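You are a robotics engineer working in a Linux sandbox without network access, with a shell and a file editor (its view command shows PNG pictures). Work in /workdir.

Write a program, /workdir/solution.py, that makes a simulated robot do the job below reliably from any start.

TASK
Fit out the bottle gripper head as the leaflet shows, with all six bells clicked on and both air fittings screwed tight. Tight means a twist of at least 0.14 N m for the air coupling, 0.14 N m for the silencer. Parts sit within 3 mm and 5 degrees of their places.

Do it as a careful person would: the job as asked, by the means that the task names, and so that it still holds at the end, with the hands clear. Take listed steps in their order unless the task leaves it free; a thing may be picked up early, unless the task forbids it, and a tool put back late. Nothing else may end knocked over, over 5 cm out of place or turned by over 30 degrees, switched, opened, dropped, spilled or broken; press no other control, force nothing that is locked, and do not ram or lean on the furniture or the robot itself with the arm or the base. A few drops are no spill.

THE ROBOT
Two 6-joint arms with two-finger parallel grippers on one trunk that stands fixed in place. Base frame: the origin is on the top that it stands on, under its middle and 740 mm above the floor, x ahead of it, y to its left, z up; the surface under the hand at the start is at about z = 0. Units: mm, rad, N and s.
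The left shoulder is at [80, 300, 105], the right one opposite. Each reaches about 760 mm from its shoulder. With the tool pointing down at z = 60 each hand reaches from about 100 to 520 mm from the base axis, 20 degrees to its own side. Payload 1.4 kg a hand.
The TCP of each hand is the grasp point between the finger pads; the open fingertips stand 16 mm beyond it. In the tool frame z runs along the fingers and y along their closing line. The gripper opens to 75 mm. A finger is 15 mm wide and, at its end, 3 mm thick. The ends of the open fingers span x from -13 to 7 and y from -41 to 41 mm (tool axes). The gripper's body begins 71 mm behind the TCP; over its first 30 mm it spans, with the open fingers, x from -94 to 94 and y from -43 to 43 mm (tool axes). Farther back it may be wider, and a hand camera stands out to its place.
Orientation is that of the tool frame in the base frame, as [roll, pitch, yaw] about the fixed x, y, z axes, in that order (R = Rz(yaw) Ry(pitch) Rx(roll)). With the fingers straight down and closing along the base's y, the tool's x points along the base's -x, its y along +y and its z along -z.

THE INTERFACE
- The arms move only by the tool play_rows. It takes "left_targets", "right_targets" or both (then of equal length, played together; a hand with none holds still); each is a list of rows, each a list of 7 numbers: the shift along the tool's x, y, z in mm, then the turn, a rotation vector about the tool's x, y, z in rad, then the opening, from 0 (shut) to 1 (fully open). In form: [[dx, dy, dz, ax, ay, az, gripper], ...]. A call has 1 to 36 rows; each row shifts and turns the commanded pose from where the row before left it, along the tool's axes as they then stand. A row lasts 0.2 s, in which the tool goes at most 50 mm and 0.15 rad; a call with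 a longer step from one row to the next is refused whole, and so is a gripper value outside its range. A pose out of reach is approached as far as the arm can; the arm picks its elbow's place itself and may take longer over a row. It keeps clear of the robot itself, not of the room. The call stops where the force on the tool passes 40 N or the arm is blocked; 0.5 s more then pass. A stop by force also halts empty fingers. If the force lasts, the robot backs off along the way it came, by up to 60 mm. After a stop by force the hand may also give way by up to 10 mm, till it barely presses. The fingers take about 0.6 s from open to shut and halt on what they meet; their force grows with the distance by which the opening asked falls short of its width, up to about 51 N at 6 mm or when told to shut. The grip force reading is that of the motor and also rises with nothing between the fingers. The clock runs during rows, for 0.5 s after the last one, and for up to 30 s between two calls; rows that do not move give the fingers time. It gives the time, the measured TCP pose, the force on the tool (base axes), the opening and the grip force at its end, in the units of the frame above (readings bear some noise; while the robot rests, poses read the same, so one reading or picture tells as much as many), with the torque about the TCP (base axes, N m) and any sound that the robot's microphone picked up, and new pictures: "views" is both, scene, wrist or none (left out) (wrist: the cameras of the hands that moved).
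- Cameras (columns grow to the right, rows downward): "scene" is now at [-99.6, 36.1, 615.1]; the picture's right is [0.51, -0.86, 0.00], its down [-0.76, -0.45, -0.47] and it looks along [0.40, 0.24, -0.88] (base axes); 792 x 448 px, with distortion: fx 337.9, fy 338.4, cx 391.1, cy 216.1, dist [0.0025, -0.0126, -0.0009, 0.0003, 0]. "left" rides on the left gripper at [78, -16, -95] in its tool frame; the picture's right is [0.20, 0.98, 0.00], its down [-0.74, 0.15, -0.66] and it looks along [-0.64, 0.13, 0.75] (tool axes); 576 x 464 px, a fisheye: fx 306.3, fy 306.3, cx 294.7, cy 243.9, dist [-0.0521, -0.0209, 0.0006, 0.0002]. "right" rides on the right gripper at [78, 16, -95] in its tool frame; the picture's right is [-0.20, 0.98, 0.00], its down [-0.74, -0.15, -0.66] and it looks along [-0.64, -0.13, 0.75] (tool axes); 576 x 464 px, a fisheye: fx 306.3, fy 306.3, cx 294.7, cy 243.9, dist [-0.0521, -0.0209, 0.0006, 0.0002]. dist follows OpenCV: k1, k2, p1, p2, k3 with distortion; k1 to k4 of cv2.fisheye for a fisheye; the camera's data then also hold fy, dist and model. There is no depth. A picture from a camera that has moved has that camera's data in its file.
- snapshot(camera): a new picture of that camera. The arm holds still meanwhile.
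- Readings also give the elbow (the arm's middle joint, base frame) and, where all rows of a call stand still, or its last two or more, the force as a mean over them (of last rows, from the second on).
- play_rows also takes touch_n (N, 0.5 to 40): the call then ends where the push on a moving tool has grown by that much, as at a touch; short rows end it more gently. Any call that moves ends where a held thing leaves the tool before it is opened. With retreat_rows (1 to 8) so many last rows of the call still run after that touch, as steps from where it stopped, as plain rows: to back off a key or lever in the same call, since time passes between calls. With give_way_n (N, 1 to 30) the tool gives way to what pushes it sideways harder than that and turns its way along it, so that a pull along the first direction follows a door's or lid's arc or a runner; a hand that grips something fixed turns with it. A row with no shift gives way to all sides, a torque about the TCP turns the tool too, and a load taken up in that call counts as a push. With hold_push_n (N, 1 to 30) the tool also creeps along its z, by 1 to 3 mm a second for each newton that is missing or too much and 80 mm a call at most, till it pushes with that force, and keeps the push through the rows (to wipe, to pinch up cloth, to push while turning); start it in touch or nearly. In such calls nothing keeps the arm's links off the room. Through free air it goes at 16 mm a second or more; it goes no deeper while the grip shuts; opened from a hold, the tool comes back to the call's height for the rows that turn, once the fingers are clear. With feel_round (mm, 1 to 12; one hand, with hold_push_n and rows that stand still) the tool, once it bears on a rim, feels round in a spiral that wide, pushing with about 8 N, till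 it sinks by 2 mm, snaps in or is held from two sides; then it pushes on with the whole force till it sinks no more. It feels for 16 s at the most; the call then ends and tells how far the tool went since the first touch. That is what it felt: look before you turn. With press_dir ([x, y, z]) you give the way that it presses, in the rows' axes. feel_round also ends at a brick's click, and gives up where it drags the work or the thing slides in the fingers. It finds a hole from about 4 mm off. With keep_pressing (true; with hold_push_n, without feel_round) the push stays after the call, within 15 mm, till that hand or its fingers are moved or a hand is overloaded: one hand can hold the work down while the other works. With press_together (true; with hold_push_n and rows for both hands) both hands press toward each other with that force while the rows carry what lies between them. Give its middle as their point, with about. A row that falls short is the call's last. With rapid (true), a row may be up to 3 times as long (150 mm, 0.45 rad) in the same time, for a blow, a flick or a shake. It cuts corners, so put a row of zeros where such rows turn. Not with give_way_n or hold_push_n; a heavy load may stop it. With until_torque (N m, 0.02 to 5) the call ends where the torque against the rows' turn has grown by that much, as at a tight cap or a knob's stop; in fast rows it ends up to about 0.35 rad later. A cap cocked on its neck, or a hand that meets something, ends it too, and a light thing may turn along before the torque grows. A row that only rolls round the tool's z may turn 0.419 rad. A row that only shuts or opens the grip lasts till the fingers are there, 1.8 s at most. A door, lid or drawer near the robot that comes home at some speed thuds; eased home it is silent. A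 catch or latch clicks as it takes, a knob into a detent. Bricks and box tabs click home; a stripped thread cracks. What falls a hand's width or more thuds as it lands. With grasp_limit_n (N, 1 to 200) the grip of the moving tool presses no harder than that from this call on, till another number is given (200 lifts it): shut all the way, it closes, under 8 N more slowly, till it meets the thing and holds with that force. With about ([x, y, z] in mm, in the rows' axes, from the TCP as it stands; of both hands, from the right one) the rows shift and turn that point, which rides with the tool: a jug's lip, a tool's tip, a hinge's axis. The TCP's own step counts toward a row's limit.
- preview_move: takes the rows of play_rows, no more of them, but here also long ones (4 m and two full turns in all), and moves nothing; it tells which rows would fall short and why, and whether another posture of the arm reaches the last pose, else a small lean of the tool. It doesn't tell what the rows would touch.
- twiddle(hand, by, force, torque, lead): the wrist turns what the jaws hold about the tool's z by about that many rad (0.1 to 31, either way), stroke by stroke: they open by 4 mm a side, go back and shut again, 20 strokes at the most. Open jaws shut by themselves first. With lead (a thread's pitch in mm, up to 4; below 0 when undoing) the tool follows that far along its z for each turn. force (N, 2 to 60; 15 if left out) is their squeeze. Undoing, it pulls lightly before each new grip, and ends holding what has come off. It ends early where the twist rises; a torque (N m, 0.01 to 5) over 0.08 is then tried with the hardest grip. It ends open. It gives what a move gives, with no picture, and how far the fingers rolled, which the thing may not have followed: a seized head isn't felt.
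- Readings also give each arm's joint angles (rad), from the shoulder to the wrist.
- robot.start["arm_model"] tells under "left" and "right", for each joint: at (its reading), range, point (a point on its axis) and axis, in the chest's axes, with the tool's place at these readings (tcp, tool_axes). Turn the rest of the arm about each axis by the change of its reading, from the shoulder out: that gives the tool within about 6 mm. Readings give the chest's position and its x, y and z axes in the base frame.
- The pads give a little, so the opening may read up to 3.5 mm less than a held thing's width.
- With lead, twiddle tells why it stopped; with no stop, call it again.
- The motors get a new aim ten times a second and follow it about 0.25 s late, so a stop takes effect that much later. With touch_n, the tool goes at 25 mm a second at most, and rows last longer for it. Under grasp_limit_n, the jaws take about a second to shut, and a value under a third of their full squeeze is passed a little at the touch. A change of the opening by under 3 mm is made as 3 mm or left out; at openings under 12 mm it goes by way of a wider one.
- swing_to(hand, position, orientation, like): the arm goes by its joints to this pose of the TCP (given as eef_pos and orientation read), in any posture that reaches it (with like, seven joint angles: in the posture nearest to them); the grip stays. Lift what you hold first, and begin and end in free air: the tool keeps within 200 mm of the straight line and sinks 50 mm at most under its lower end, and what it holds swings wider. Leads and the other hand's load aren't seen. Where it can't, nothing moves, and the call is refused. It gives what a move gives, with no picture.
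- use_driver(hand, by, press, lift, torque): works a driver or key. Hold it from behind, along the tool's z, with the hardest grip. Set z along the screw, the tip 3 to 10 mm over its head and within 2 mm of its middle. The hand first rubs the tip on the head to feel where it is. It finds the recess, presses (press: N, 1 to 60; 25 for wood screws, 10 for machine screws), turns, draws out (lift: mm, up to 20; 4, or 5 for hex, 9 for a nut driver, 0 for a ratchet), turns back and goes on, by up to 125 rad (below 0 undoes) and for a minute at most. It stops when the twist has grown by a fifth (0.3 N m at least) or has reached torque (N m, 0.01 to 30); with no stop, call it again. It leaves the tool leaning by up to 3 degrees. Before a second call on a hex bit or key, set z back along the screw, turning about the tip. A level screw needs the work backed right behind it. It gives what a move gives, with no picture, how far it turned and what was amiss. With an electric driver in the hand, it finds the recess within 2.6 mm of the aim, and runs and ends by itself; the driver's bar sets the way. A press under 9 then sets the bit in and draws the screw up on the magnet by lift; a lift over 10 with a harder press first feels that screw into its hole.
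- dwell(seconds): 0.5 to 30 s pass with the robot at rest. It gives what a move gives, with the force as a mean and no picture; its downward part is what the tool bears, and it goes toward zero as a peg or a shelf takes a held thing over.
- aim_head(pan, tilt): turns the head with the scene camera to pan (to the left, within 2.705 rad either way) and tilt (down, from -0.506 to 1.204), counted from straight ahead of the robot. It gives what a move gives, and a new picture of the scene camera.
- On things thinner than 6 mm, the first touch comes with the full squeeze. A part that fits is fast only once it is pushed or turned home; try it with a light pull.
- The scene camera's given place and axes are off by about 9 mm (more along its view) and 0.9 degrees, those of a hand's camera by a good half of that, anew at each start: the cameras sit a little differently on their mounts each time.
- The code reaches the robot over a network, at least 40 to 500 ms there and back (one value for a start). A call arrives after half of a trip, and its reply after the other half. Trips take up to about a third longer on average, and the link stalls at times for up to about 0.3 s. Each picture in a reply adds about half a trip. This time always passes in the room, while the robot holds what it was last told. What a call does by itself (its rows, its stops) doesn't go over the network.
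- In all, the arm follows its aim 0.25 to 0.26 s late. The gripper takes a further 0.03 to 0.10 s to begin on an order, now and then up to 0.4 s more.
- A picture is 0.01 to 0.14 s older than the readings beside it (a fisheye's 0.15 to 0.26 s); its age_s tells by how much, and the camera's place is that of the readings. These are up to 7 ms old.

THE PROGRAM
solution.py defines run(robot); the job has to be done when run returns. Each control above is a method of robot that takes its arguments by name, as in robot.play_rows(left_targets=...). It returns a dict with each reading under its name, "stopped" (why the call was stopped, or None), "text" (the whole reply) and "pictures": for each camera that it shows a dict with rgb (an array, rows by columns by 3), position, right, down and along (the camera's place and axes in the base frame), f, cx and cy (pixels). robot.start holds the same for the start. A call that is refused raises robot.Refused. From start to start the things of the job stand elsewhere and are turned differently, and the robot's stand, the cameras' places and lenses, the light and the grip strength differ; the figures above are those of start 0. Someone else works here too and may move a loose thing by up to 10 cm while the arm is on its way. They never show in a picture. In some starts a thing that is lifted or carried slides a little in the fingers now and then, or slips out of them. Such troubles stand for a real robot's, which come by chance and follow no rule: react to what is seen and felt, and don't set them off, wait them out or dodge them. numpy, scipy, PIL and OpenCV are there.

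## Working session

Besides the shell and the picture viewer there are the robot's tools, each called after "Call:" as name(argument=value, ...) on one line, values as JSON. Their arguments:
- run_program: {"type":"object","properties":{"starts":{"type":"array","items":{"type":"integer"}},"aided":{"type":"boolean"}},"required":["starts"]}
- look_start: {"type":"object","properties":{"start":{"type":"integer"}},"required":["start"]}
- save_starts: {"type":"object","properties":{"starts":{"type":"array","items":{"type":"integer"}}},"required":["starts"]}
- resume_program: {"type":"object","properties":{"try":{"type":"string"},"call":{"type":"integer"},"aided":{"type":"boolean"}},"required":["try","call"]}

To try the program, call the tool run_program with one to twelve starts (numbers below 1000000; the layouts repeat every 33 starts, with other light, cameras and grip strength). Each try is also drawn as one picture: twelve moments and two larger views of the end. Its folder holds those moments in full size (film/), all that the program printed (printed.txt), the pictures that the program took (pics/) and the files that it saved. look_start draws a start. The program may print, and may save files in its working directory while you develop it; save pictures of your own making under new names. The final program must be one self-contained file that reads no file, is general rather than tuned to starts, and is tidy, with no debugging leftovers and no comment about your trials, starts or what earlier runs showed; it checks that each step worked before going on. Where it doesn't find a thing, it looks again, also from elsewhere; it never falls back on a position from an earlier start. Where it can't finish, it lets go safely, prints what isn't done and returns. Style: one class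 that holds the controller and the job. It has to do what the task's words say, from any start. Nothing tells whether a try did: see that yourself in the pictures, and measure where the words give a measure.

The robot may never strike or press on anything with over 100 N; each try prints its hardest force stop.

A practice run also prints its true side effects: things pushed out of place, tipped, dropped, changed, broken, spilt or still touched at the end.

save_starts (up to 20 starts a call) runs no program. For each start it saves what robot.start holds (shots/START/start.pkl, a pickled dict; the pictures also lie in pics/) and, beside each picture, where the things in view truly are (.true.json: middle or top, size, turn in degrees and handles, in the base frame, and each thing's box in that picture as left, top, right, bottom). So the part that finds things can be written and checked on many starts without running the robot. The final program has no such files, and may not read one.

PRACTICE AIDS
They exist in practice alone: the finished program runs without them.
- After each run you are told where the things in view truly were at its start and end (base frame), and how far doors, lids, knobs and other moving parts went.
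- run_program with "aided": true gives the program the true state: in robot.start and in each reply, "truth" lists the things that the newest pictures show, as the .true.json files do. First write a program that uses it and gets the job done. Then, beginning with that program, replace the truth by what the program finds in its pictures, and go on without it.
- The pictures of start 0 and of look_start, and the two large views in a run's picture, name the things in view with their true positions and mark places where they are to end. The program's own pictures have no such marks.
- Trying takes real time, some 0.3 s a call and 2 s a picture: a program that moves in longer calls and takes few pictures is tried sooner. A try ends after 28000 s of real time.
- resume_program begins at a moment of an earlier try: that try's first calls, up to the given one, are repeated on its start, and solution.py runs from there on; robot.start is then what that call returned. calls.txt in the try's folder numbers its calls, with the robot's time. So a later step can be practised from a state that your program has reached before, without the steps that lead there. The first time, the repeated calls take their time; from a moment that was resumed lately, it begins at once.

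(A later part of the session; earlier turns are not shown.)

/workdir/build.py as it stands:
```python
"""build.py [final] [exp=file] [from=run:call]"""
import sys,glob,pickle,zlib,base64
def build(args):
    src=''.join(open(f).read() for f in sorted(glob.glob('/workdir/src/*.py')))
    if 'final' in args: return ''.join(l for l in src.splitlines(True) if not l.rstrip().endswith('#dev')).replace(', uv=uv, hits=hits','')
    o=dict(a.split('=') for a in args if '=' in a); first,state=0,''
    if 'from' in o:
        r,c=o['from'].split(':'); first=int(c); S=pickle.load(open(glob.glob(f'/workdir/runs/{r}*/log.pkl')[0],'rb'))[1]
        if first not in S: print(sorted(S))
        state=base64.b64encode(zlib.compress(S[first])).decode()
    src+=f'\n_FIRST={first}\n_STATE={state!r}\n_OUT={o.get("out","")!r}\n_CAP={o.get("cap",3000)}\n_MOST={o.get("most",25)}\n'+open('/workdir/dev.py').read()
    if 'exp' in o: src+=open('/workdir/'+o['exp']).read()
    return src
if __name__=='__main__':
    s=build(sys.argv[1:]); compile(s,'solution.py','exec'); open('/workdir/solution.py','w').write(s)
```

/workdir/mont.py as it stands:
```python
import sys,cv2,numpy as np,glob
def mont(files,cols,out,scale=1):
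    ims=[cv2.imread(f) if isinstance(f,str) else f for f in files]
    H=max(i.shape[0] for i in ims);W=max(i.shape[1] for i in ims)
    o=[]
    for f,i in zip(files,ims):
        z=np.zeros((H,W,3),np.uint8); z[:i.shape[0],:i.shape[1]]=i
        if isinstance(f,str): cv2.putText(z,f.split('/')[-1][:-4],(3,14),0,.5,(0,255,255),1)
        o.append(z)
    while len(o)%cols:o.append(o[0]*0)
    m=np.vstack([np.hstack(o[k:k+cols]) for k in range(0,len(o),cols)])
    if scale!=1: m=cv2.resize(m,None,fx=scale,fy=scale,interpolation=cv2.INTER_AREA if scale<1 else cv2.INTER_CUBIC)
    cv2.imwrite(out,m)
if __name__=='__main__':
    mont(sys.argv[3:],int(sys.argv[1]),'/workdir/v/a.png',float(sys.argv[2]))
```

Call:
run_program(starts=[133,134,135,136,137,138,141,142,143,144,145,146])

```text
start 133: the program ran to its end; ended at 1259 s after 608 calls; force stops 0; side effects: none; picture: runs/033_start133/film.png
truly, at the start (base frame, mm): centring pin middle [556.0, -590.0, 18.0], turned 35.0 degrees; rubber sleeve middle [380.0, -454.0, 17.0], turned 28.0 degrees; centring pin middle [291.0, -453.0, 18.0], turned 137.0 degrees; rubber sleeve middle [471.0, -615.0, 17.0], turned -130.0 degrees; centring pin middle [219.0, -745.0, 18.0], turned -55.0 degrees; rubber sleeve middle [38.0, -501.0, 17.0], turned -117.0 degrees; centring pin middle [399.0, -317.0, 18.0], turned 161.0 degrees; rubber sleeve middle [63.0, -594.0, 17.0], turned -27.0 degrees; centring pin middle [438.0, -525.0, 18.0], turned -66.0 degrees; rubber sleeve middle [285.0, -538.0, 17.0], turned -135.0 degrees; centring pin middle [434.0, -712.0, 18.0], turned -4.0 degrees; rubber sleeve middle [168.0, -280.0, 17.0], turned 64.0 degrees; guide bell middle [601.0, -28.0, 25.0],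 turned -31.0 degrees; guide bell middle [251.0, 180.0, 25.0], turned 89.0 degrees; guide bell middle [158.0, -60.0, 25.0], turned -93.0 degrees; guide bell middle [420.0, -223.0, 25.0], turned -88.0 degrees
truly, at the end (base frame, mm): centring pin middle [264.0, -333.0, 52.0], turned 37.0 degrees; rubber sleeve middle [347.0, -332.0, 56.0], turned 38.0 degrees; centring pin middle [347.0, -250.0, 52.0], turned -163.0 degrees; rubber sleeve middle [264.0, -250.0, 56.0], turned -88.0 degrees; centring pin middle [263.0, -167.0, 52.0], turned 54.0 degrees; rubber sleeve middle [263.0, -168.0, 56.0], turned 27.0 degrees; rubber sleeve middle [346.0, -250.0, 56.0], turned 53.0 degrees; rubber sleeve middle [346.0, -167.0, 56.0], turned -84.0 degrees; centring pin middle [264.0, -250.0, 52.0], turned 27.0 degrees; rubber sleeve middle [264.0, -333.0, 56.0], turned -32.0 degrees; guide bell middle [264.0, -333.0, 71.0], turned -47.0 degrees; guide bell middle [264.0, -250.0, 71.0], turned 26.0 degrees; guide bell middle [346.0, -167.0, 71.0], turned -124.0 degrees; guide bell middle [346.0, -250.0, 71.0], turned -97.0 degrees; guide bell middle [264.0, -168.0, 71.0], turned -179.0 degrees; guide bell middle [346.0, -332.0, 71.0], turned -70.0 degrees
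Trying again: a carry was stopped: stopped in row 5 (right hand): the held thing left the tool; the commanded pose is now the measured one
Trying again: a carry was stopped: stopped in row 10 (right hand): the held thing left the tool; the commanded pose is now the measured one
The head is fitted out.

start 134: the program ran to its end; ended at 1172 s after 616 calls; force stops 0; side effects: none; picture: runs/033_start134/film.png
truly, at the start (base frame, mm): centring pin middle [139.0, 236.0, 18.0], turned -26.0 degrees; rubber sleeve middle [211.0, 300.0, 17.0], turned 108.0 degrees; centring pin middle [614.0, -23.0, 18.0], turned -163.0 degrees; rubber sleeve middle [414.0, 198.0, 17.0], turned 172.0 degrees; centring pin middle [565.0, -90.0, 18.0], turned -170.0 degrees; rubber sleeve middle [80.0, -96.0, 17.0], turned -129.0 degrees; centring pin middle [416.0, -35.0, 18.0], turned 72.0 degrees; rubber sleeve middle [520.0, -9.0, 17.0], turned -37.0 degrees; centring pin middle [396.0, -182.0, 18.0], turned -9.0 degrees; rubber sleeve middle [230.0, -69.0, 17.0], turned -124.0 degrees; centring pin middle [89.0, 2.0, 18.0], turned 35.0 degrees; rubber sleeve middle [312.0, -47.0, 17.0], turned 62.0 degrees; guide bell middle [309.0, 504.0, 25.0], turned 14.0 degrees; guide bell middle [411.0, 473.0, 25.0], turned -102.0 degrees; guide bell middle [547.0, 556.0, 25.0], turned 144.0 degrees; guide bell middle [152.0, 636.0, 25.0], turned 20.0 degrees
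truly, at the end (base frame, mm): centring pin middle [264.0, 250.0, 52.0], turned 20.0 degrees; rubber sleeve middle [264.0, 333.0, 56.0], turned 80.0 degrees; rubber sleeve middle [347.0, 250.0, 56.0], turned -167.0 degrees; rubber sleeve middle [264.0, 250.0, 56.0], turned -16.0 degrees; rubber sleeve middle [264.0, 168.0, 56.0], turned -9.0 degrees; centring pin middle [264.0, 168.0, 52.0], turned 35.0 degrees; rubber sleeve middle [346.0, 168.0, 56.0], turned -74.0 degrees; rubber sleeve middle [347.0, 333.0, 56.0], turned 129.0 degrees; guide bell middle [264.0, 168.0, 71.0], turned -61.0 degrees; guide bell middle [346.0, 168.0, 71.0], turned -147.0 degrees; guide bell middle [264.0, 333.0, 71.0], turned 159.0 degrees; guide bell middle [346.0, 250.0, 71.0], turned -55.0 degrees; guide bell middle [346.0, 333.0, 71.0], turned 46.0 degrees; guide bell middle [264.0, 250.0, 71.0], turned 91.0 degrees; air coupling middle [305.0, 396.0, 62.0], turned -164.0 degrees; silencer middle [305.0, 104.0, 63.0], turned 70.0 degrees
The head is fitted out.

start 135: the program ran to its end; ended at 1060 s after 583 calls; force stops 0; side effects: none; picture: runs/033_start135/film.png
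truly, at the start (base frame, mm): centring pin middle [226.0, -556.0, 18.0], turned -33.0 degrees; rubber sleeve middle [112.0, -147.0, 17.0], turned -50.0 degrees; centring pin middle [417.0, -532.0, 18.0], turned -5.0 degrees; rubber sleeve middle [277.0, -460.0, 17.0], turned 0.0 degrees; centring pin middle [386.0, -244.0, 18.0], turned -90.0 degrees; rubber sleeve middle [339.0, -344.0, 17.0], turned -84.0 degrees; centring pin middle [482.0, -155.0, 18.0], turned -24.0 degrees; centring pin middle [548.0, -344.0, 18.0], turned 21.0 degrees; rubber sleeve middle [404.0, -76.0, 17.0], turned 142.0 degrees; centring pin middle [418.0, -318.0, 18.0], turned -161.0 degrees; rubber sleeve middle [509.0, -250.0, 17.0], turned 58.0 degrees; guide bell middle [291.0, 213.0, 25.0], turned 119.0 degrees; guide bell middle [475.0, 428.0, 25.0], turned 40.0 degrees; guide bell middle [226.0, 480.0, 25.0], turned -139.0 degrees; guide bell middle [103.0, 163.0, 25.0], turned -87.0 degrees; guide bell middle [463.0, 157.0, 25.0], turned -163.0 degrees
truly, at the end (base frame, mm): rubber sleeve middle [264.0, -50.0, 56.0], turned -22.0 degrees; centring pin middle [264.0, 33.0, 52.0], turned 86.0 degrees; rubber sleeve middle [346.0, -50.0, 56.0], turned 69.0 degrees; centring pin middle [264.0, -50.0, 52.0], turned 15.0 degrees; rubber sleeve middle [347.0, -132.0, 56.0], turned -54.0 degrees; rubber sleeve middle [263.0, -132.0, 56.0], turned 95.0 degrees; centring pin middle [264.0, -132.0, 52.0], turned 66.0 degrees; rubber sleeve middle [346.0, 32.0, 56.0], turned 151.0 degrees; rubber sleeve middle [264.0, 33.0, 56.0], turned 96.0 degrees; guide bell middle [264.0, -50.0, 71.0], turned 74.0 degrees; guide bell middle [346.0, -133.0, 71.0], turned -35.0 degrees; guide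 bell middle [346.0, -50.0, 71.0], turned 131.0 degrees; guide bell middle [264.0, 33.0, 71.0], turned 138.0 degrees; guide bell middle [264.0, -133.0, 71.0], turned 152.0 degrees; guide bell middle [346.0, 32.0, 71.0], turned 94.0 degrees; air coupling middle [305.0, 96.0, 62.0], turned -35.0 degrees
The head is fitted out.

start 136: the program ran to its end; ended at 1029 s after 602 calls; force stops 0; side effects: none; picture: runs/033_start136/film.png
truly, at the start (base frame, mm): centring pin middle [309.0, -378.0, 18.0], turned -137.0 degrees; rubber sleeve middle [135.0, -231.0, 17.0], turned 1.0 degrees; centring pin middle [151.0, -109.0, 18.0], turned 92.0 degrees; rubber sleeve middle [513.0, -543.0, 17.0], turned -97.0 degrees; centring pin middle [377.0, -429.0, 18.0], turned 96.0 degrees; rubber sleeve middle [388.0, -542.0, 17.0], turned 15.0 degrees; centring pin middle [480.0, -420.0, 18.0], turned -40.0 degrees; rubber sleeve middle [489.0, -94.0, 17.0], turned 169.0 degrees; centring pin middle [409.0, -53.0, 18.0], turned 142.0 degrees; rubber sleeve middle [269.0, -455.0, 17.0], turned 119.0 degrees; centring pin middle [322.0, -285.0, 18.0], turned -7.0 degrees; rubber sleeve middle [144.0, -450.0, 17.0], turned -83.0 degrees; guide bell middle [320.0, 173.0, 25.0], turned -22.0 degrees; guide bell middle [121.0, -15.0, 25.0], turned 90.0 degrees; guide bell middle [507.0, 394.0, 25.0], turned 48.0 degrees; guide bell middle [116.0, 126.0, 25.0], turned -96.0 degrees
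truly, at the end (base frame, mm): rubber sleeve middle [264.0, -133.0, 56.0], turned -79.0 degrees; centring pin middle [264.0, -50.0, 52.0], turned 92.0 degrees; rubber sleeve middle [264.0, -50.0, 56.0], turned -4.0 degrees; rubber sleeve middle [264.0, 32.0, 56.0], turned 102.0 degrees; centring pin middle [264.0, 33.0, 52.0], turned 35.0 degrees; rubber sleeve middle [346.0, -133.0, 56.0], turned -160.0 degrees; centring pin middle [263.0, -133.0, 52.0], turned 112.0 degrees; rubber sleeve middle [347.0, 33.0, 56.0], turned -152.0 degrees; rubber sleeve middle [346.0, -50.0, 56.0], turned 48.0 degrees; guide bell middle [346.0, -133.0, 71.0], turned -52.0 degrees; guide bell middle [264.0, 33.0, 71.0], turned 105.0 degrees; guide bell middle [264.0, -133.0, 71.0], turned -27.0 degrees; guide bell middle [346.0, 33.0, 71.0], turned -141.0 degrees; guide bell middle [264.0, -50.0, 71.0], turned -144.0 degrees; guide bell middle [346.0, -50.0, 71.0], turned 124.0 degrees; air coupling middle [305.0, 96.0, 62.0], turned 107.0 degrees
Trying again: a carry was stopped: stopped in row 18 (left hand): the held thing left the tool; the commanded pose is now the measured one
The head is fitted out.

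start 137: the program ran to its end; ended at 1020 s after 612 calls; force stops 1, the hardest at 45 N; side effects: none; picture: runs/033_start137/film.png
truly, at the start (base frame, mm): centring pin middle [217.0, -167.0, 18.0], turned -124.0 degrees; rubber sleeve middle [171.0, 92.0, 17.0], turned -107.0 degrees; centring pin middle [457.0, -11.0, 18.0], turned 122.0 degrees; rubber sleeve middle [330.0, -441.0, 17.0], turned 121.0 degrees; centring pin middle [342.0, -328.0, 18.0], turned -24.0 degrees; rubber sleeve middle [654.0, -252.0, 17.0], turned -176.0 degrees; centring pin middle [354.0, -222.0, 18.0], turned -21.0 degrees; rubber sleeve middle [248.0, -249.0, 17.0], turned 153.0 degrees; centring pin middle [445.0, -307.0, 18.0], turned -124.0 degrees; rubber sleeve middle [478.0, -163.0, 17.0], turned -95.0 degrees; centring pin middle [364.0, -128.0, 18.0], turned -150.0 degrees; rubber sleeve middle [468.0, -389.0, 17.0], turned 96.0 degrees; guide bell middle [463.0, 381.0, 25.0], turned -48.0 degrees; guide bell middle [95.0, 112.0, 25.0], turned 81.0 degrees; guide bell middle [274.0, 424.0, 25.0], turned -103.0 degrees; guide bell middle [424.0, 118.0, 25.0], turned 129.0 degrees
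truly, at the end (base frame, mm): centring pin middle [347.0, -33.0, 52.0], turned -94.0 degrees; rubber sleeve middle [264.0, 50.0, 56.0], turned -149.0 degrees; centring pin middle [264.0, 133.0, 52.0], turned 153.0 degrees; rubber sleeve middle [346.0, 50.0, 56.0], turned -165.0 degrees; centring pin middle [264.0, 50.0, 52.0], turned 39.0 degrees; rubber sleeve middle [264.0, -32.0, 56.0], turned -125.0 degrees; rubber sleeve middle [346.0, -33.0, 56.0], turned -163.0 degrees; centring pin middle [346.0, 51.0, 52.0], turned -79.0 degrees; rubber sleeve middle [347.0, 132.0, 56.0], turned -65.0 degrees; centring pin middle [264.0, -32.0, 52.0], turned -14.0 degrees; rubber sleeve middle [264.0, 132.0, 56.0], turned 154.0 degrees; guide bell middle [264.0, -32.0, 71.0], turned -108.0 degrees; guide bell middle [346.0, 50.0, 71.0], turned 22.0 degrees; guide bell middle [346.0, -33.0, 71.0], turned -179.0 degrees; guide bell middle [346.0, 133.0, 71.0], turned 173.0 degrees; guide bell middle [264.0, 50.0, 71.0], turned -91.0 degrees
Trying again: a move was stopped: stopped in row 1 (right hand): the force on the tool passed its limit at 45 N (the readings are from after the stop); the commanded pose is now the measured one
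The head is fitted out.

start 138: the program ran to its end; ended at 1196 s after 600 calls; force stops 0; side effects: none; picture: runs/033_start138/film.png
truly, at the start (base frame, mm): centring pin middle [281.0, -260.0, 18.0], turned 99.0 degrees; rubber sleeve middle [127.0, -36.0, 17.0], turned 22.0 degrees; centring pin middle [354.0, -128.0, 18.0], turned 168.0 degrees; rubber sleeve middle [488.0, -81.0, 17.0], turned -81.0 degrees; centring pin middle [131.0, -199.0, 18.0], turned 105.0 degrees; rubber sleeve middle [362.0, -397.0, 17.0], turned -106.0 degrees; centring pin middle [500.0, -11.0, 18.0], turned 147.0 degrees; rubber sleeve middle [465.0, -431.0, 17.0], turned -5.0 degrees; centring pin middle [430.0, -251.0, 18.0], turned 50.0 degrees; rubber sleeve middle [577.0, -202.0, 17.0], turned -69.0 degrees; centring pin middle [180.0, -428.0, 18.0], turned 148.0 degrees; rubber sleeve middle [540.0, -309.0, 17.0], turned 123.0 degrees; guide bell middle [163.0, 127.0, 25.0], turned -163.0 degrees; guide bell middle [160.0, 219.0, 25.0], turned -147.0 degrees; guide bell middle [277.0, 580.0, 25.0], turned 61.0 degrees; guide bell middle [296.0, 442.0, 25.0], turned 76.0 degrees
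truly, at the end (base frame, mm): rubber sleeve middle [346.0, 51.0, 56.0], turned -6.0 degrees; centring pin middle [263.0, -32.0, 52.0], turned -72.0 degrees; rubber sleeve middle [346.0, 133.0, 56.0], turned -64.0 degrees; rubber sleeve middle [264.0, 50.0, 56.0], turned -32.0 degrees; rubber sleeve middle [347.0, -33.0, 56.0], turned 51.0 degrees; centring pin middle [264.0, 133.0, 52.0], turned 87.0 degrees; rubber sleeve middle [264.0, -32.0, 56.0], turned -26.0 degrees; centring pin middle [264.0, 50.0, 52.0], turned -60.0 degrees; rubber sleeve middle [264.0, 133.0, 56.0], turned -180.0 degrees; guide bell middle [346.0, 50.0, 71.0], turned 168.0 degrees; guide bell middle [264.0, 132.0, 71.0], turned -162.0 degrees; guide bell middle [346.0, 132.0, 71.0], turned -13.0 degrees; guide bell middle [264.0, -33.0, 71.0], turned 1.0 degrees; guide bell middle [346.0, -33.0, 71.0], turned 63.0 degrees; guide bell middle [264.0, 50.0, 71.0], turned -87.0 degrees; air coupling middle [305.0, 196.0, 62.0], turned -38.0 degrees
The head is fitted out.

start 141: the program ran to its end; ended at 1026 s after 599 calls; force stops 0; side effects: none; picture: runs/033_start141/film.png
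truly, at the start (base frame, mm): centring pin middle [259.0, -623.0, 18.0], turned 145.0 degrees; rubber sleeve middle [149.0, -406.0, 17.0], turned -110.0 degrees; centring pin middle [417.0, -437.0, 18.0], turned 112.0 degrees; rubber sleeve middle [486.0, -388.0, 17.0], turned 129.0 degrees; centring pin middle [397.0, -646.0, 18.0], turned -8.0 degrees; rubber sleeve middle [308.0, -548.0, 17.0], turned 176.0 degrees; centring pin middle [447.0, -243.0, 18.0], turned 175.0 degrees; rubber sleeve middle [608.0, -606.0, 17.0], turned 164.0 degrees; centring pin middle [254.0, -481.0, 18.0], turned -86.0 degrees; rubber sleeve middle [114.0, -190.0, 17.0], turned -169.0 degrees; centring pin middle [520.0, -529.0, 18.0], turned -92.0 degrees; rubber sleeve middle [72.0, -582.0, 17.0], turned 26.0 degrees; guide bell middle [116.0, -112.0, 25.0], turned 5.0 degrees; guide bell middle [157.0, 257.0, 25.0], turned -178.0 degrees; guide bell middle [110.0, 13.0, 25.0], turned 163.0 degrees; guide bell middle [534.0, 157.0, 25.0], turned -106.0 degrees
truly, at the end (base frame, mm): centring pin middle [264.0, -118.0, 52.0], turned -110.0 degrees; rubber sleeve middle [264.0, -118.0, 56.0], turned -85.0 degrees; rubber sleeve middle [346.0, -117.0, 56.0], turned 167.0 degrees; rubber sleeve middle [347.0, -200.0, 56.0], turned -125.0 degrees; centring pin middle [347.0, -283.0, 52.0], turned 161.0 degrees; rubber sleeve middle [264.0, -282.0, 56.0], turned 179.0 degrees; centring pin middle [347.0, -200.0, 52.0], turned -25.0 degrees; rubber sleeve middle [264.0, -200.0, 56.0], turned 80.0 degrees; centring pin middle [264.0, -282.0, 52.0], turned -78.0 degrees; rubber sleeve middle [346.0, -283.0, 56.0], turned 116.0 degrees; guide bell middle [346.0, -117.0, 71.0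], turned -11.0 degrees; guide bell middle [264.0, -282.0, 71.0], turned 46.0 degrees; guide bell middle [346.0, -200.0, 71.0], turned 118.0 degrees; guide bell middle [264.0, -200.0, 71.0], turned -166.0 degrees; guide bell middle [264.0, -118.0, 71.0], turned 74.0 degrees; guide bell middle [346.0, -282.0, 71.0], turned 88.0 degrees
The head is fitted out.

start 142: the program ran to its end; ended at 1250 s after 657 calls; force stops 0; side effects: none; picture: runs/033_start142/film.png
truly, at the start (base frame, mm): centring pin middle [160.0, -115.0, 18.0], turned -145.0 degrees; rubber sleeve middle [336.0, -274.0, 17.0], turned 39.0 degrees; centring pin middle [280.0, -439.0, 18.0], turned 91.0 degrees; rubber sleeve middle [410.0, -430.0, 17.0], turned 154.0 degrees; centring pin middle [238.0, -310.0, 18.0], turned -9.0 degrees; rubber sleeve middle [435.0, -293.0, 17.0], turned -90.0 degrees; centring pin middle [378.0, -510.0, 18.0], turned 125.0 degrees; rubber sleeve middle [582.0, -307.0, 17.0], turned 171.0 degrees; centring pin middle [477.0, -202.0, 18.0], turned -171.0 degrees; rubber sleeve middle [124.0, -219.0, 17.0], turned -137.0 degrees; centring pin middle [415.0, 19.0, 18.0], turned 100.0 degrees; rubber sleeve middle [654.0, -355.0, 17.0], turned -115.0 degrees; guide bell middle [206.0, 187.0, 25.0], turned -66.0 degrees; guide bell middle [425.0, 359.0, 25.0], turned 66.0 degrees; guide bell middle [241.0, 307.0, 25.0], turned 12.0 degrees; guide bell middle [348.0, 170.0, 25.0], turned -1.0 degrees
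truly, at the end (base frame, mm): centring pin middle [263.0, -133.0, 52.0], turned -130.0 degrees; rubber sleeve middle [346.0, 33.0, 56.0], turned 69.0 degrees; rubber sleeve middle [347.0, -50.0, 56.0], turned -127.0 degrees; centring pin middle [264.0, -50.0, 52.0], turned 82.0 degrees; rubber sleeve middle [264.0, 32.0, 56.0], turned -46.0 degrees; centring pin middle [264.0, 33.0, 52.0], turned -146.0 degrees; rubber sleeve middle [347.0, -133.0, 56.0], turned -149.0 degrees; rubber sleeve middle [264.0, -132.0, 56.0], turned -81.0 degrees; rubber sleeve middle [264.0, -49.0, 56.0], turned -60.0 degrees; guide bell middle [264.0, 32.0, 71.0], turned -111.0 degrees; guide bell middle [346.0, -50.0, 71.0], turned 6.0 degrees; guide bell middle [346.0, 32.0, 71.0], turned -63.0 degrees; guide bell middle [264.0, -50.0, 71.0], turned -1.0 degrees; guide bell middle [346.0, -133.0, 71.0], turned 41.0 degrees; guide bell middle [264.0, -133.0, 71.0], turned 78.0 degrees; air coupling middle [305.0, 96.0, 62.0], turned -49.0 degrees
Trying again: a carry was stopped: stopped in row 15 (right hand): the held thing left the tool; the commanded pose is now the measured one
Trying again: a carry was stopped: stopped in row 4 (left hand): the held thing left the tool; the commanded pose is now the measured one
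The head is fitted out.

start 143: the program ran to its end; ended at 1075 s after 603 calls; force stops 0; side effects: none; picture: runs/033_start143/film.png
truly, at the start (base frame, mm): centring pin middle [330.0, -209.0, 18.0], turned -176.0 degrees; rubber sleeve middle [486.0, -423.0, 17.0], turned 61.0 degrees; centring pin middle [408.0, -57.0, 18.0], turned 86.0 degrees; rubber sleeve middle [235.0, -204.0, 17.0], turned 54.0 degrees; centring pin middle [393.0, -213.0, 18.0], turned 172.0 degrees; rubber sleeve middle [103.0, -436.0, 17.0], turned -12.0 degrees; centring pin middle [459.0, -164.0, 18.0], turned -31.0 degrees; rubber sleeve middle [252.0, -303.0, 17.0], turned 63.0 degrees; centring pin middle [562.0, -251.0, 18.0], turned 82.0 degrees; rubber sleeve middle [324.0, -383.0, 17.0], turned -95.0 degrees; centring pin middle [390.0, 11.0, 18.0], turned 51.0 degrees; rubber sleeve middle [454.0, -274.0, 17.0], turned -104.0 degrees; guide bell middle [512.0, 288.0, 25.0], turned 151.0 degrees; guide bell middle [635.0, 321.0, 25.0], turned -175.0 degrees; guide bell middle [170.0, 205.0, 25.0], turned -89.0 degrees; guide bell middle [473.0, 24.0, 25.0], turned -3.0 degrees
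truly, at the end (base frame, mm): centring pin middle [263.0, 83.0, 52.0], turned -131.0 degrees; rubber sleeve middle [347.0, 83.0, 56.0], turned 117.0 degrees; centring pin middle [264.0, 0.0, 52.0], turned 131.0 degrees; rubber sleeve middle [346.0, -83.0, 56.0], turned 86.0 degrees; rubber sleeve middle [264.0, -83.0, 56.0], turned 37.0 degrees; centring pin middle [346.0, 1.0, 52.0], turned -1.0 degrees; rubber sleeve middle [264.0, 0.0, 56.0], turned 117.0 degrees; centring pin middle [346.0, -83.0, 52.0], turned 53.0 degrees; rubber sleeve middle [346.0, 0.0, 56.0], turned -38.0 degrees; centring pin middle [264.0, -83.0, 52.0], turned 95.0 degrees; rubber sleeve middle [264.0, 83.0, 56.0], turned -46.0 degrees; guide bell middle [346.0, -83.0, 71.0], turned 92.0 degrees; guide bell middle [264.0, 0.0, 71.0], turned 125.0 degrees; guide bell middle [264.0, 83.0, 71.0], turned -90.0 degrees; guide bell middle [346.0, 83.0, 71.0], turned -2.0 degrees; guide bell middle [346.0, 0.0, 71.0], turned -157.0 degrees
The head is fitted out.

start 144: the program ran to its end; ended at 1079 s after 598 calls; force stops 0; side effects: none; picture: runs/033_start144/film.png
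truly, at the start (base frame, mm): centring pin middle [236.0, -328.0, 18.0], turned -178.0 degrees; rubber sleeve middle [139.0, -448.0, 17.0], turned -136.0 degrees; centring pin middle [333.0, -618.0, 18.0], turned 158.0 degrees; rubber sleeve middle [419.0, -380.0, 17.0], turned -178.0 degrees; centring pin middle [254.0, -668.0, 18.0], turned -81.0 degrees; rubber sleeve middle [175.0, -324.0, 17.0], turned 9.0 degrees; centring pin middle [308.0, -355.0, 18.0], turned -62.0 degrees; rubber sleeve middle [365.0, -485.0, 17.0], turned -172.0 degrees; centring pin middle [421.0, -548.0, 18.0], turned 161.0 degrees; rubber sleeve middle [438.0, -628.0, 17.0], turned -39.0 degrees; centring pin middle [495.0, -376.0, 18.0], turned 141.0 degrees; rubber sleeve middle [521.0, -464.0, 17.0], turned -161.0 degrees; guide bell middle [198.0, -111.0, 25.0], turned -52.0 degrees; guide bell middle [378.0, 387.0, 25.0], turned 152.0 degrees; guide bell middle [179.0, 221.0, 25.0], turned -155.0 degrees; guide bell middle [475.0, 190.0, 25.0], turned 47.0 degrees
truly, at the end (base frame, mm): centring pin middle [264.0, -232.0, 52.0], turned -57.0 degrees; rubber sleeve middle [264.0, -67.0, 56.0], turned 7.0 degrees; centring pin middle [346.0, -232.0, 52.0], turned -142.0 degrees; rubber sleeve middle [346.0, -67.0, 56.0], turned -136.0 degrees; rubber sleeve middle [346.0, -232.0, 56.0], turned -57.0 degrees; centring pin middle [264.0, -150.0, 52.0], turned -17.0 degrees; rubber sleeve middle [346.0, -150.0, 56.0], turned -113.0 degrees; centring pin middle [263.0, -67.0, 52.0], turned -123.0 degrees; rubber sleeve middle [265.0, -232.0, 56.0], turned 4.0 degrees; centring pin middle [346.0, -67.0, 52.0], turned -173.0 degrees; rubber sleeve middle [264.0, -150.0, 56.0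], turned -121.0 degrees; guide bell middle [346.0, -68.0, 71.0], turned -7.0 degrees; guide bell middle [264.0, -150.0, 71.0], turned 75.0 degrees; guide bell middle [264.0, -232.0, 71.0], turned 85.0 degrees; guide bell middle [264.0, -68.0, 71.0], turned 3.0 degrees; guide bell middle [346.0, -150.0, 71.0], turned -116.0 degrees
The head is fitted out.

start 145: the program ran to its end; ended at 1046 s after 613 calls; force stops 0; side effects: none; picture: runs/033_start145/film.png
truly, at the start (base frame, mm): centring pin middle [94.0, -677.0, 18.0], turned -134.0 degrees; rubber sleeve middle [298.0, -693.0, 17.0], turned 53.0 degrees; rubber sleeve middle [387.0, -484.0, 17.0], turned 77.0 degrees; centring pin middle [237.0, -500.0, 18.0], turned 111.0 degrees; rubber sleeve middle [147.0, -541.0, 17.0], turned 137.0 degrees; centring pin middle [329.0, -582.0, 18.0], turned 1.0 degrees; rubber sleeve middle [466.0, -448.0, 17.0], turned 1.0 degrees; centring pin middle [430.0, -289.0, 18.0], turned 97.0 degrees; rubber sleeve middle [441.0, -569.0, 17.0], turned 73.0 degrees; centring pin middle [506.0, -651.0, 18.0], turned -151.0 degrees; rubber sleeve middle [190.0, -253.0, 17.0], turned -32.0 degrees; guide bell middle [295.0, 165.0, 25.0], turned 146.0 degrees; guide bell middle [474.0, -149.0, 25.0], turned -111.0 degrees; guide bell middle [412.0, 89.0, 25.0], turned -61.0 degrees; guide bell middle [341.0, -22.0, 25.0], turned -148.0 degrees; guide bell middle [581.0, 101.0, 25.0], turned -91.0 degrees
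truly, at the end (base frame, mm): centring pin middle [264.0, -168.0, 52.0], turned -29.0 degrees; rubber sleeve middle [264.0, -168.0, 56.0], turned 167.0 degrees; rubber sleeve middle [346.0, -167.0, 56.0], turned 130.0 degrees; rubber sleeve middle [346.0, -250.0, 56.0], turned -150.0 degrees; rubber sleeve middle [346.0, -332.0, 56.0], turned 9.0 degrees; rubber sleeve middle [264.0, -250.0, 56.0], turned 132.0 degrees; centring pin middle [264.0, -250.0, 52.0], turned -121.0 degrees; rubber sleeve middle [264.0, -332.0, 56.0], turned -169.0 degrees; guide bell middle [264.0, -250.0, 71.0], turned 86.0 degrees; guide bell middle [346.0, -332.0, 71.0], turned -126.0 degrees; guide bell middle [264.0, -168.0, 71.0], turned -92.0 degrees; guide bell middle [346.0, -250.0, 71.0], turned -179.0 degrees; guide bell middle [264.0, -333.0, 71.0], turned 135.0 degrees; guide bell middle [346.0, -167.0, 71.0], turned 38.0 degrees; air coupling middle [305.0, -104.0, 62.0], turned -87.0 degrees; silencer middle [305.0, -396.0, 63.0], turned 162.0 degrees
The head is fitted out.

start 146: the program ran to its end; ended at 1102 s after 613 calls; force stops 0; side effects: none; picture: runs/033_start146/film.png
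truly, at the start (base frame, mm): centring pin middle [458.0, -272.0, 18.0], turned -174.0 degrees; rubber sleeve middle [272.0, -44.0, 17.0], turned 156.0 degrees; centring pin middle [143.0, 69.0, 18.0], turned 33.0 degrees; rubber sleeve middle [181.0, 193.0, 17.0], turned -19.0 degrees; centring pin middle [318.0, -346.0, 18.0], turned -8.0 degrees; rubber sleeve middle [386.0, -237.0, 17.0], turned -28.0 degrees; centring pin middle [105.0, -148.0, 18.0], turned 12.0 degrees; rubber sleeve middle [315.0, -191.0, 17.0], turned 94.0 degrees; centring pin middle [394.0, -122.0, 18.0], turned -106.0 degrees; rubber sleeve middle [492.0, 26.0, 17.0], turned 120.0 degrees; centring pin middle [373.0, -45.0, 18.0], turned -33.0 degrees; rubber sleeve middle [525.0, -323.0, 17.0], turned -49.0 degrees; guide bell middle [461.0, 265.0, 25.0], turned -79.0 degrees; guide bell middle [357.0, 359.0, 25.0], turned 138.0 degrees; guide bell middle [49.0, 466.0, 25.0], turned 75.0 degrees; guide bell middle [411.0, 158.0, 25.0], turned -3.0 degrees
truly, at the end (base frame, mm): centring pin middle [264.0, 67.0, 52.0], turned -114.0 degrees; rubber sleeve middle [346.0, 67.0, 56.0], turned -142.0 degrees; rubber sleeve middle [346.0, 150.0, 56.0], turned -43.0 degrees; rubber sleeve middle [264.0, 233.0, 56.0], turned 52.0 degrees; centring pin middle [264.0, 233.0, 52.0], turned 118.0 degrees; rubber sleeve middle [264.0, 150.0, 56.0], turned 138.0 degrees; centring pin middle [263.0, 150.0, 52.0], turned -75.0 degrees; rubber sleeve middle [346.0, 233.0, 56.0], turned 120.0 degrees; rubber sleeve middle [264.0, 67.0, 56.0], turned 6.0 degrees; guide bell middle [346.0, 67.0, 71.0], turned -124.0 degrees; guide bell middle [264.0, 150.0, 71.0], turned 33.0 degrees; guide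 bell middle [346.0, 233.0, 71.0], turned -75.0 degrees; guide bell middle [264.0, 67.0, 71.0], turned -32.0 degrees; guide bell middle [346.0, 150.0, 71.0], turned -23.0 degrees; guide bell middle [264.0, 232.0, 71.0], turned 99.0 degrees; air coupling middle [305.0, 296.0, 62.0], turned -166.0 degrees
The head is fitted out.
```

```bash
cd /workdir && cat > ends.py <<'E'
import sys,glob,cv2,numpy as np
from mont import mont
ims=[]
for d in sorted(glob.glob(f'runs/{sys.argv[1]}_*'),key=lambda d:int(d.split('start')[1])):
    im=cv2.imread(sorted(glob.glob(d+'/film/*.png'))[-1]); hsv=cv2.cvtColor(im,cv2.COLOR_BGR2HSV)
    m=((hsv[...,0]>16)&(hsv[...,0]<30)&(hsv[...,1]>170)&(hsv[...,2]>70)).astype(np.float32)
    b=cv2.GaussianBlur(m,(0,0),22); y,x=np.unravel_index(b.argmax(),b.shape)
    c=cv2.resize(cv2.getRectSubPix(im,(200,170),(float(x),float(y))),None,fx=1.85,fy=1.85,interpolation=cv2.INTER_CUBIC)
    cv2.putText(c,d.split('start')[1],(3,16),0,.6,(255,0,255),2); ims.append(c)
mont(ims,4,'/workdir/v/a.png')
E
rm -f v/a.png; python3 ends.py 033; grep -n -i -B6 -A6 'force' runs/033_start137/calls.txt | cut -c1-200 | head -40
```

```text
(no output)
```

View /workdir/v/a.png

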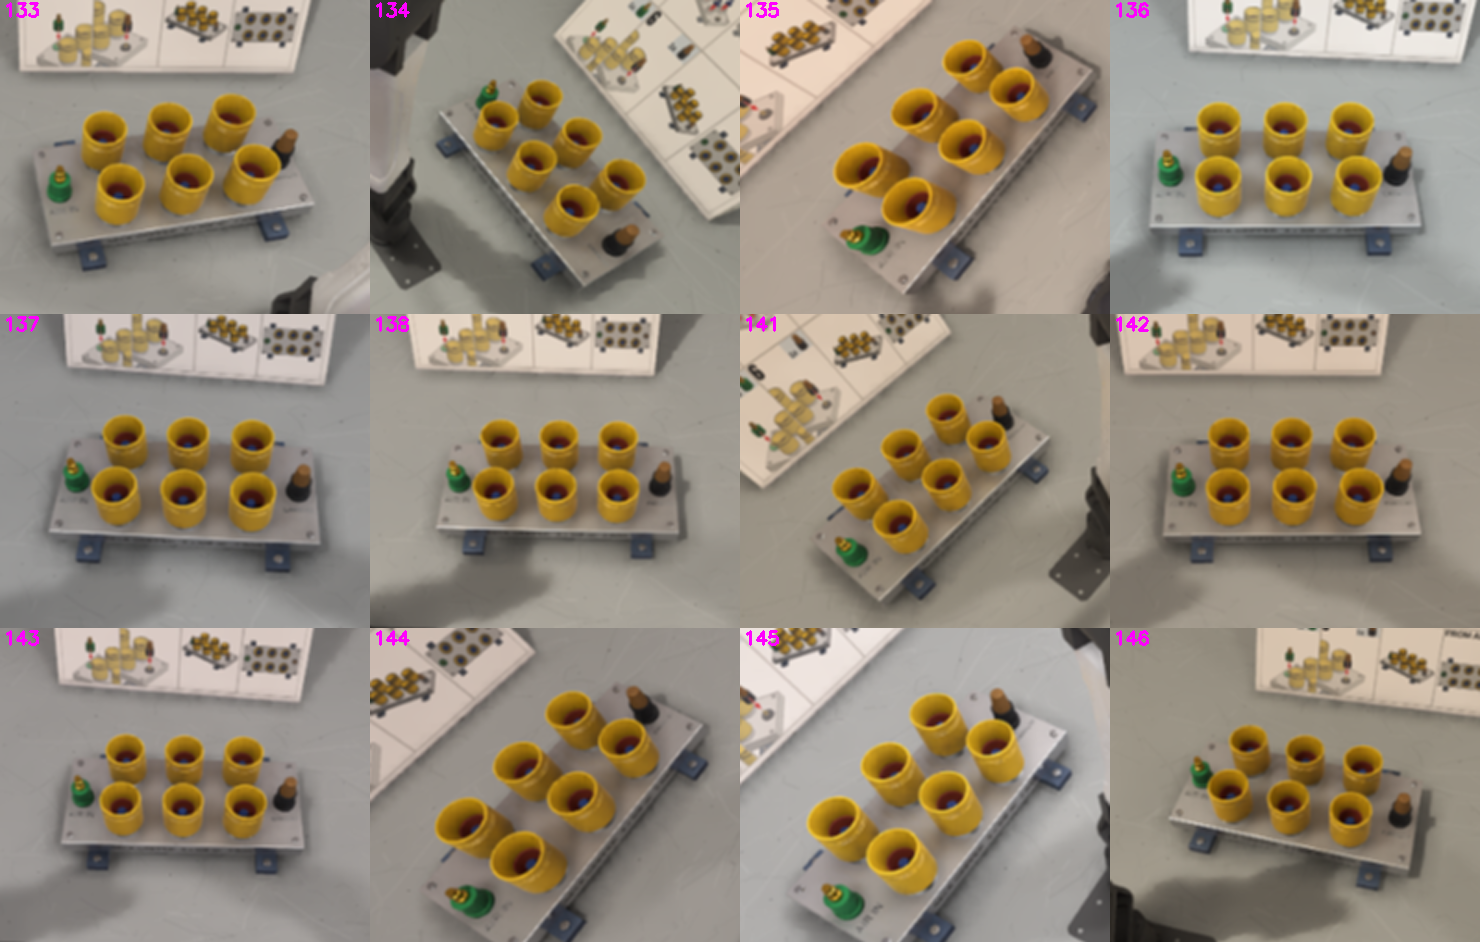

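```bash
cd /workdir && head -5 runs/033_start137/calls.txt | cut -c1-250; ls runs/033_start137/pics | wc -l; ls runs/033_start137; awk '{print}' runs/033_start137/calls.txt | cut -c1-160 | grep -n -i -E 'stop|aim_head' | head
```

```text
1 1.2 s play_rows
2 6.4 s play_rows
3 7.8 s play_rows
4 12.9 s play_rows
5 14.0 s aim_head
176
calls.txt
film
film.png
pics
printed.txt
solution.py
5:5 14.0 s aim_head
```

```bash
cd /workdir && cp solution.py final_033.py && cp -r src src_bak14 && python3 build.py cap=2400 most=12
```

```text
(no output)
```

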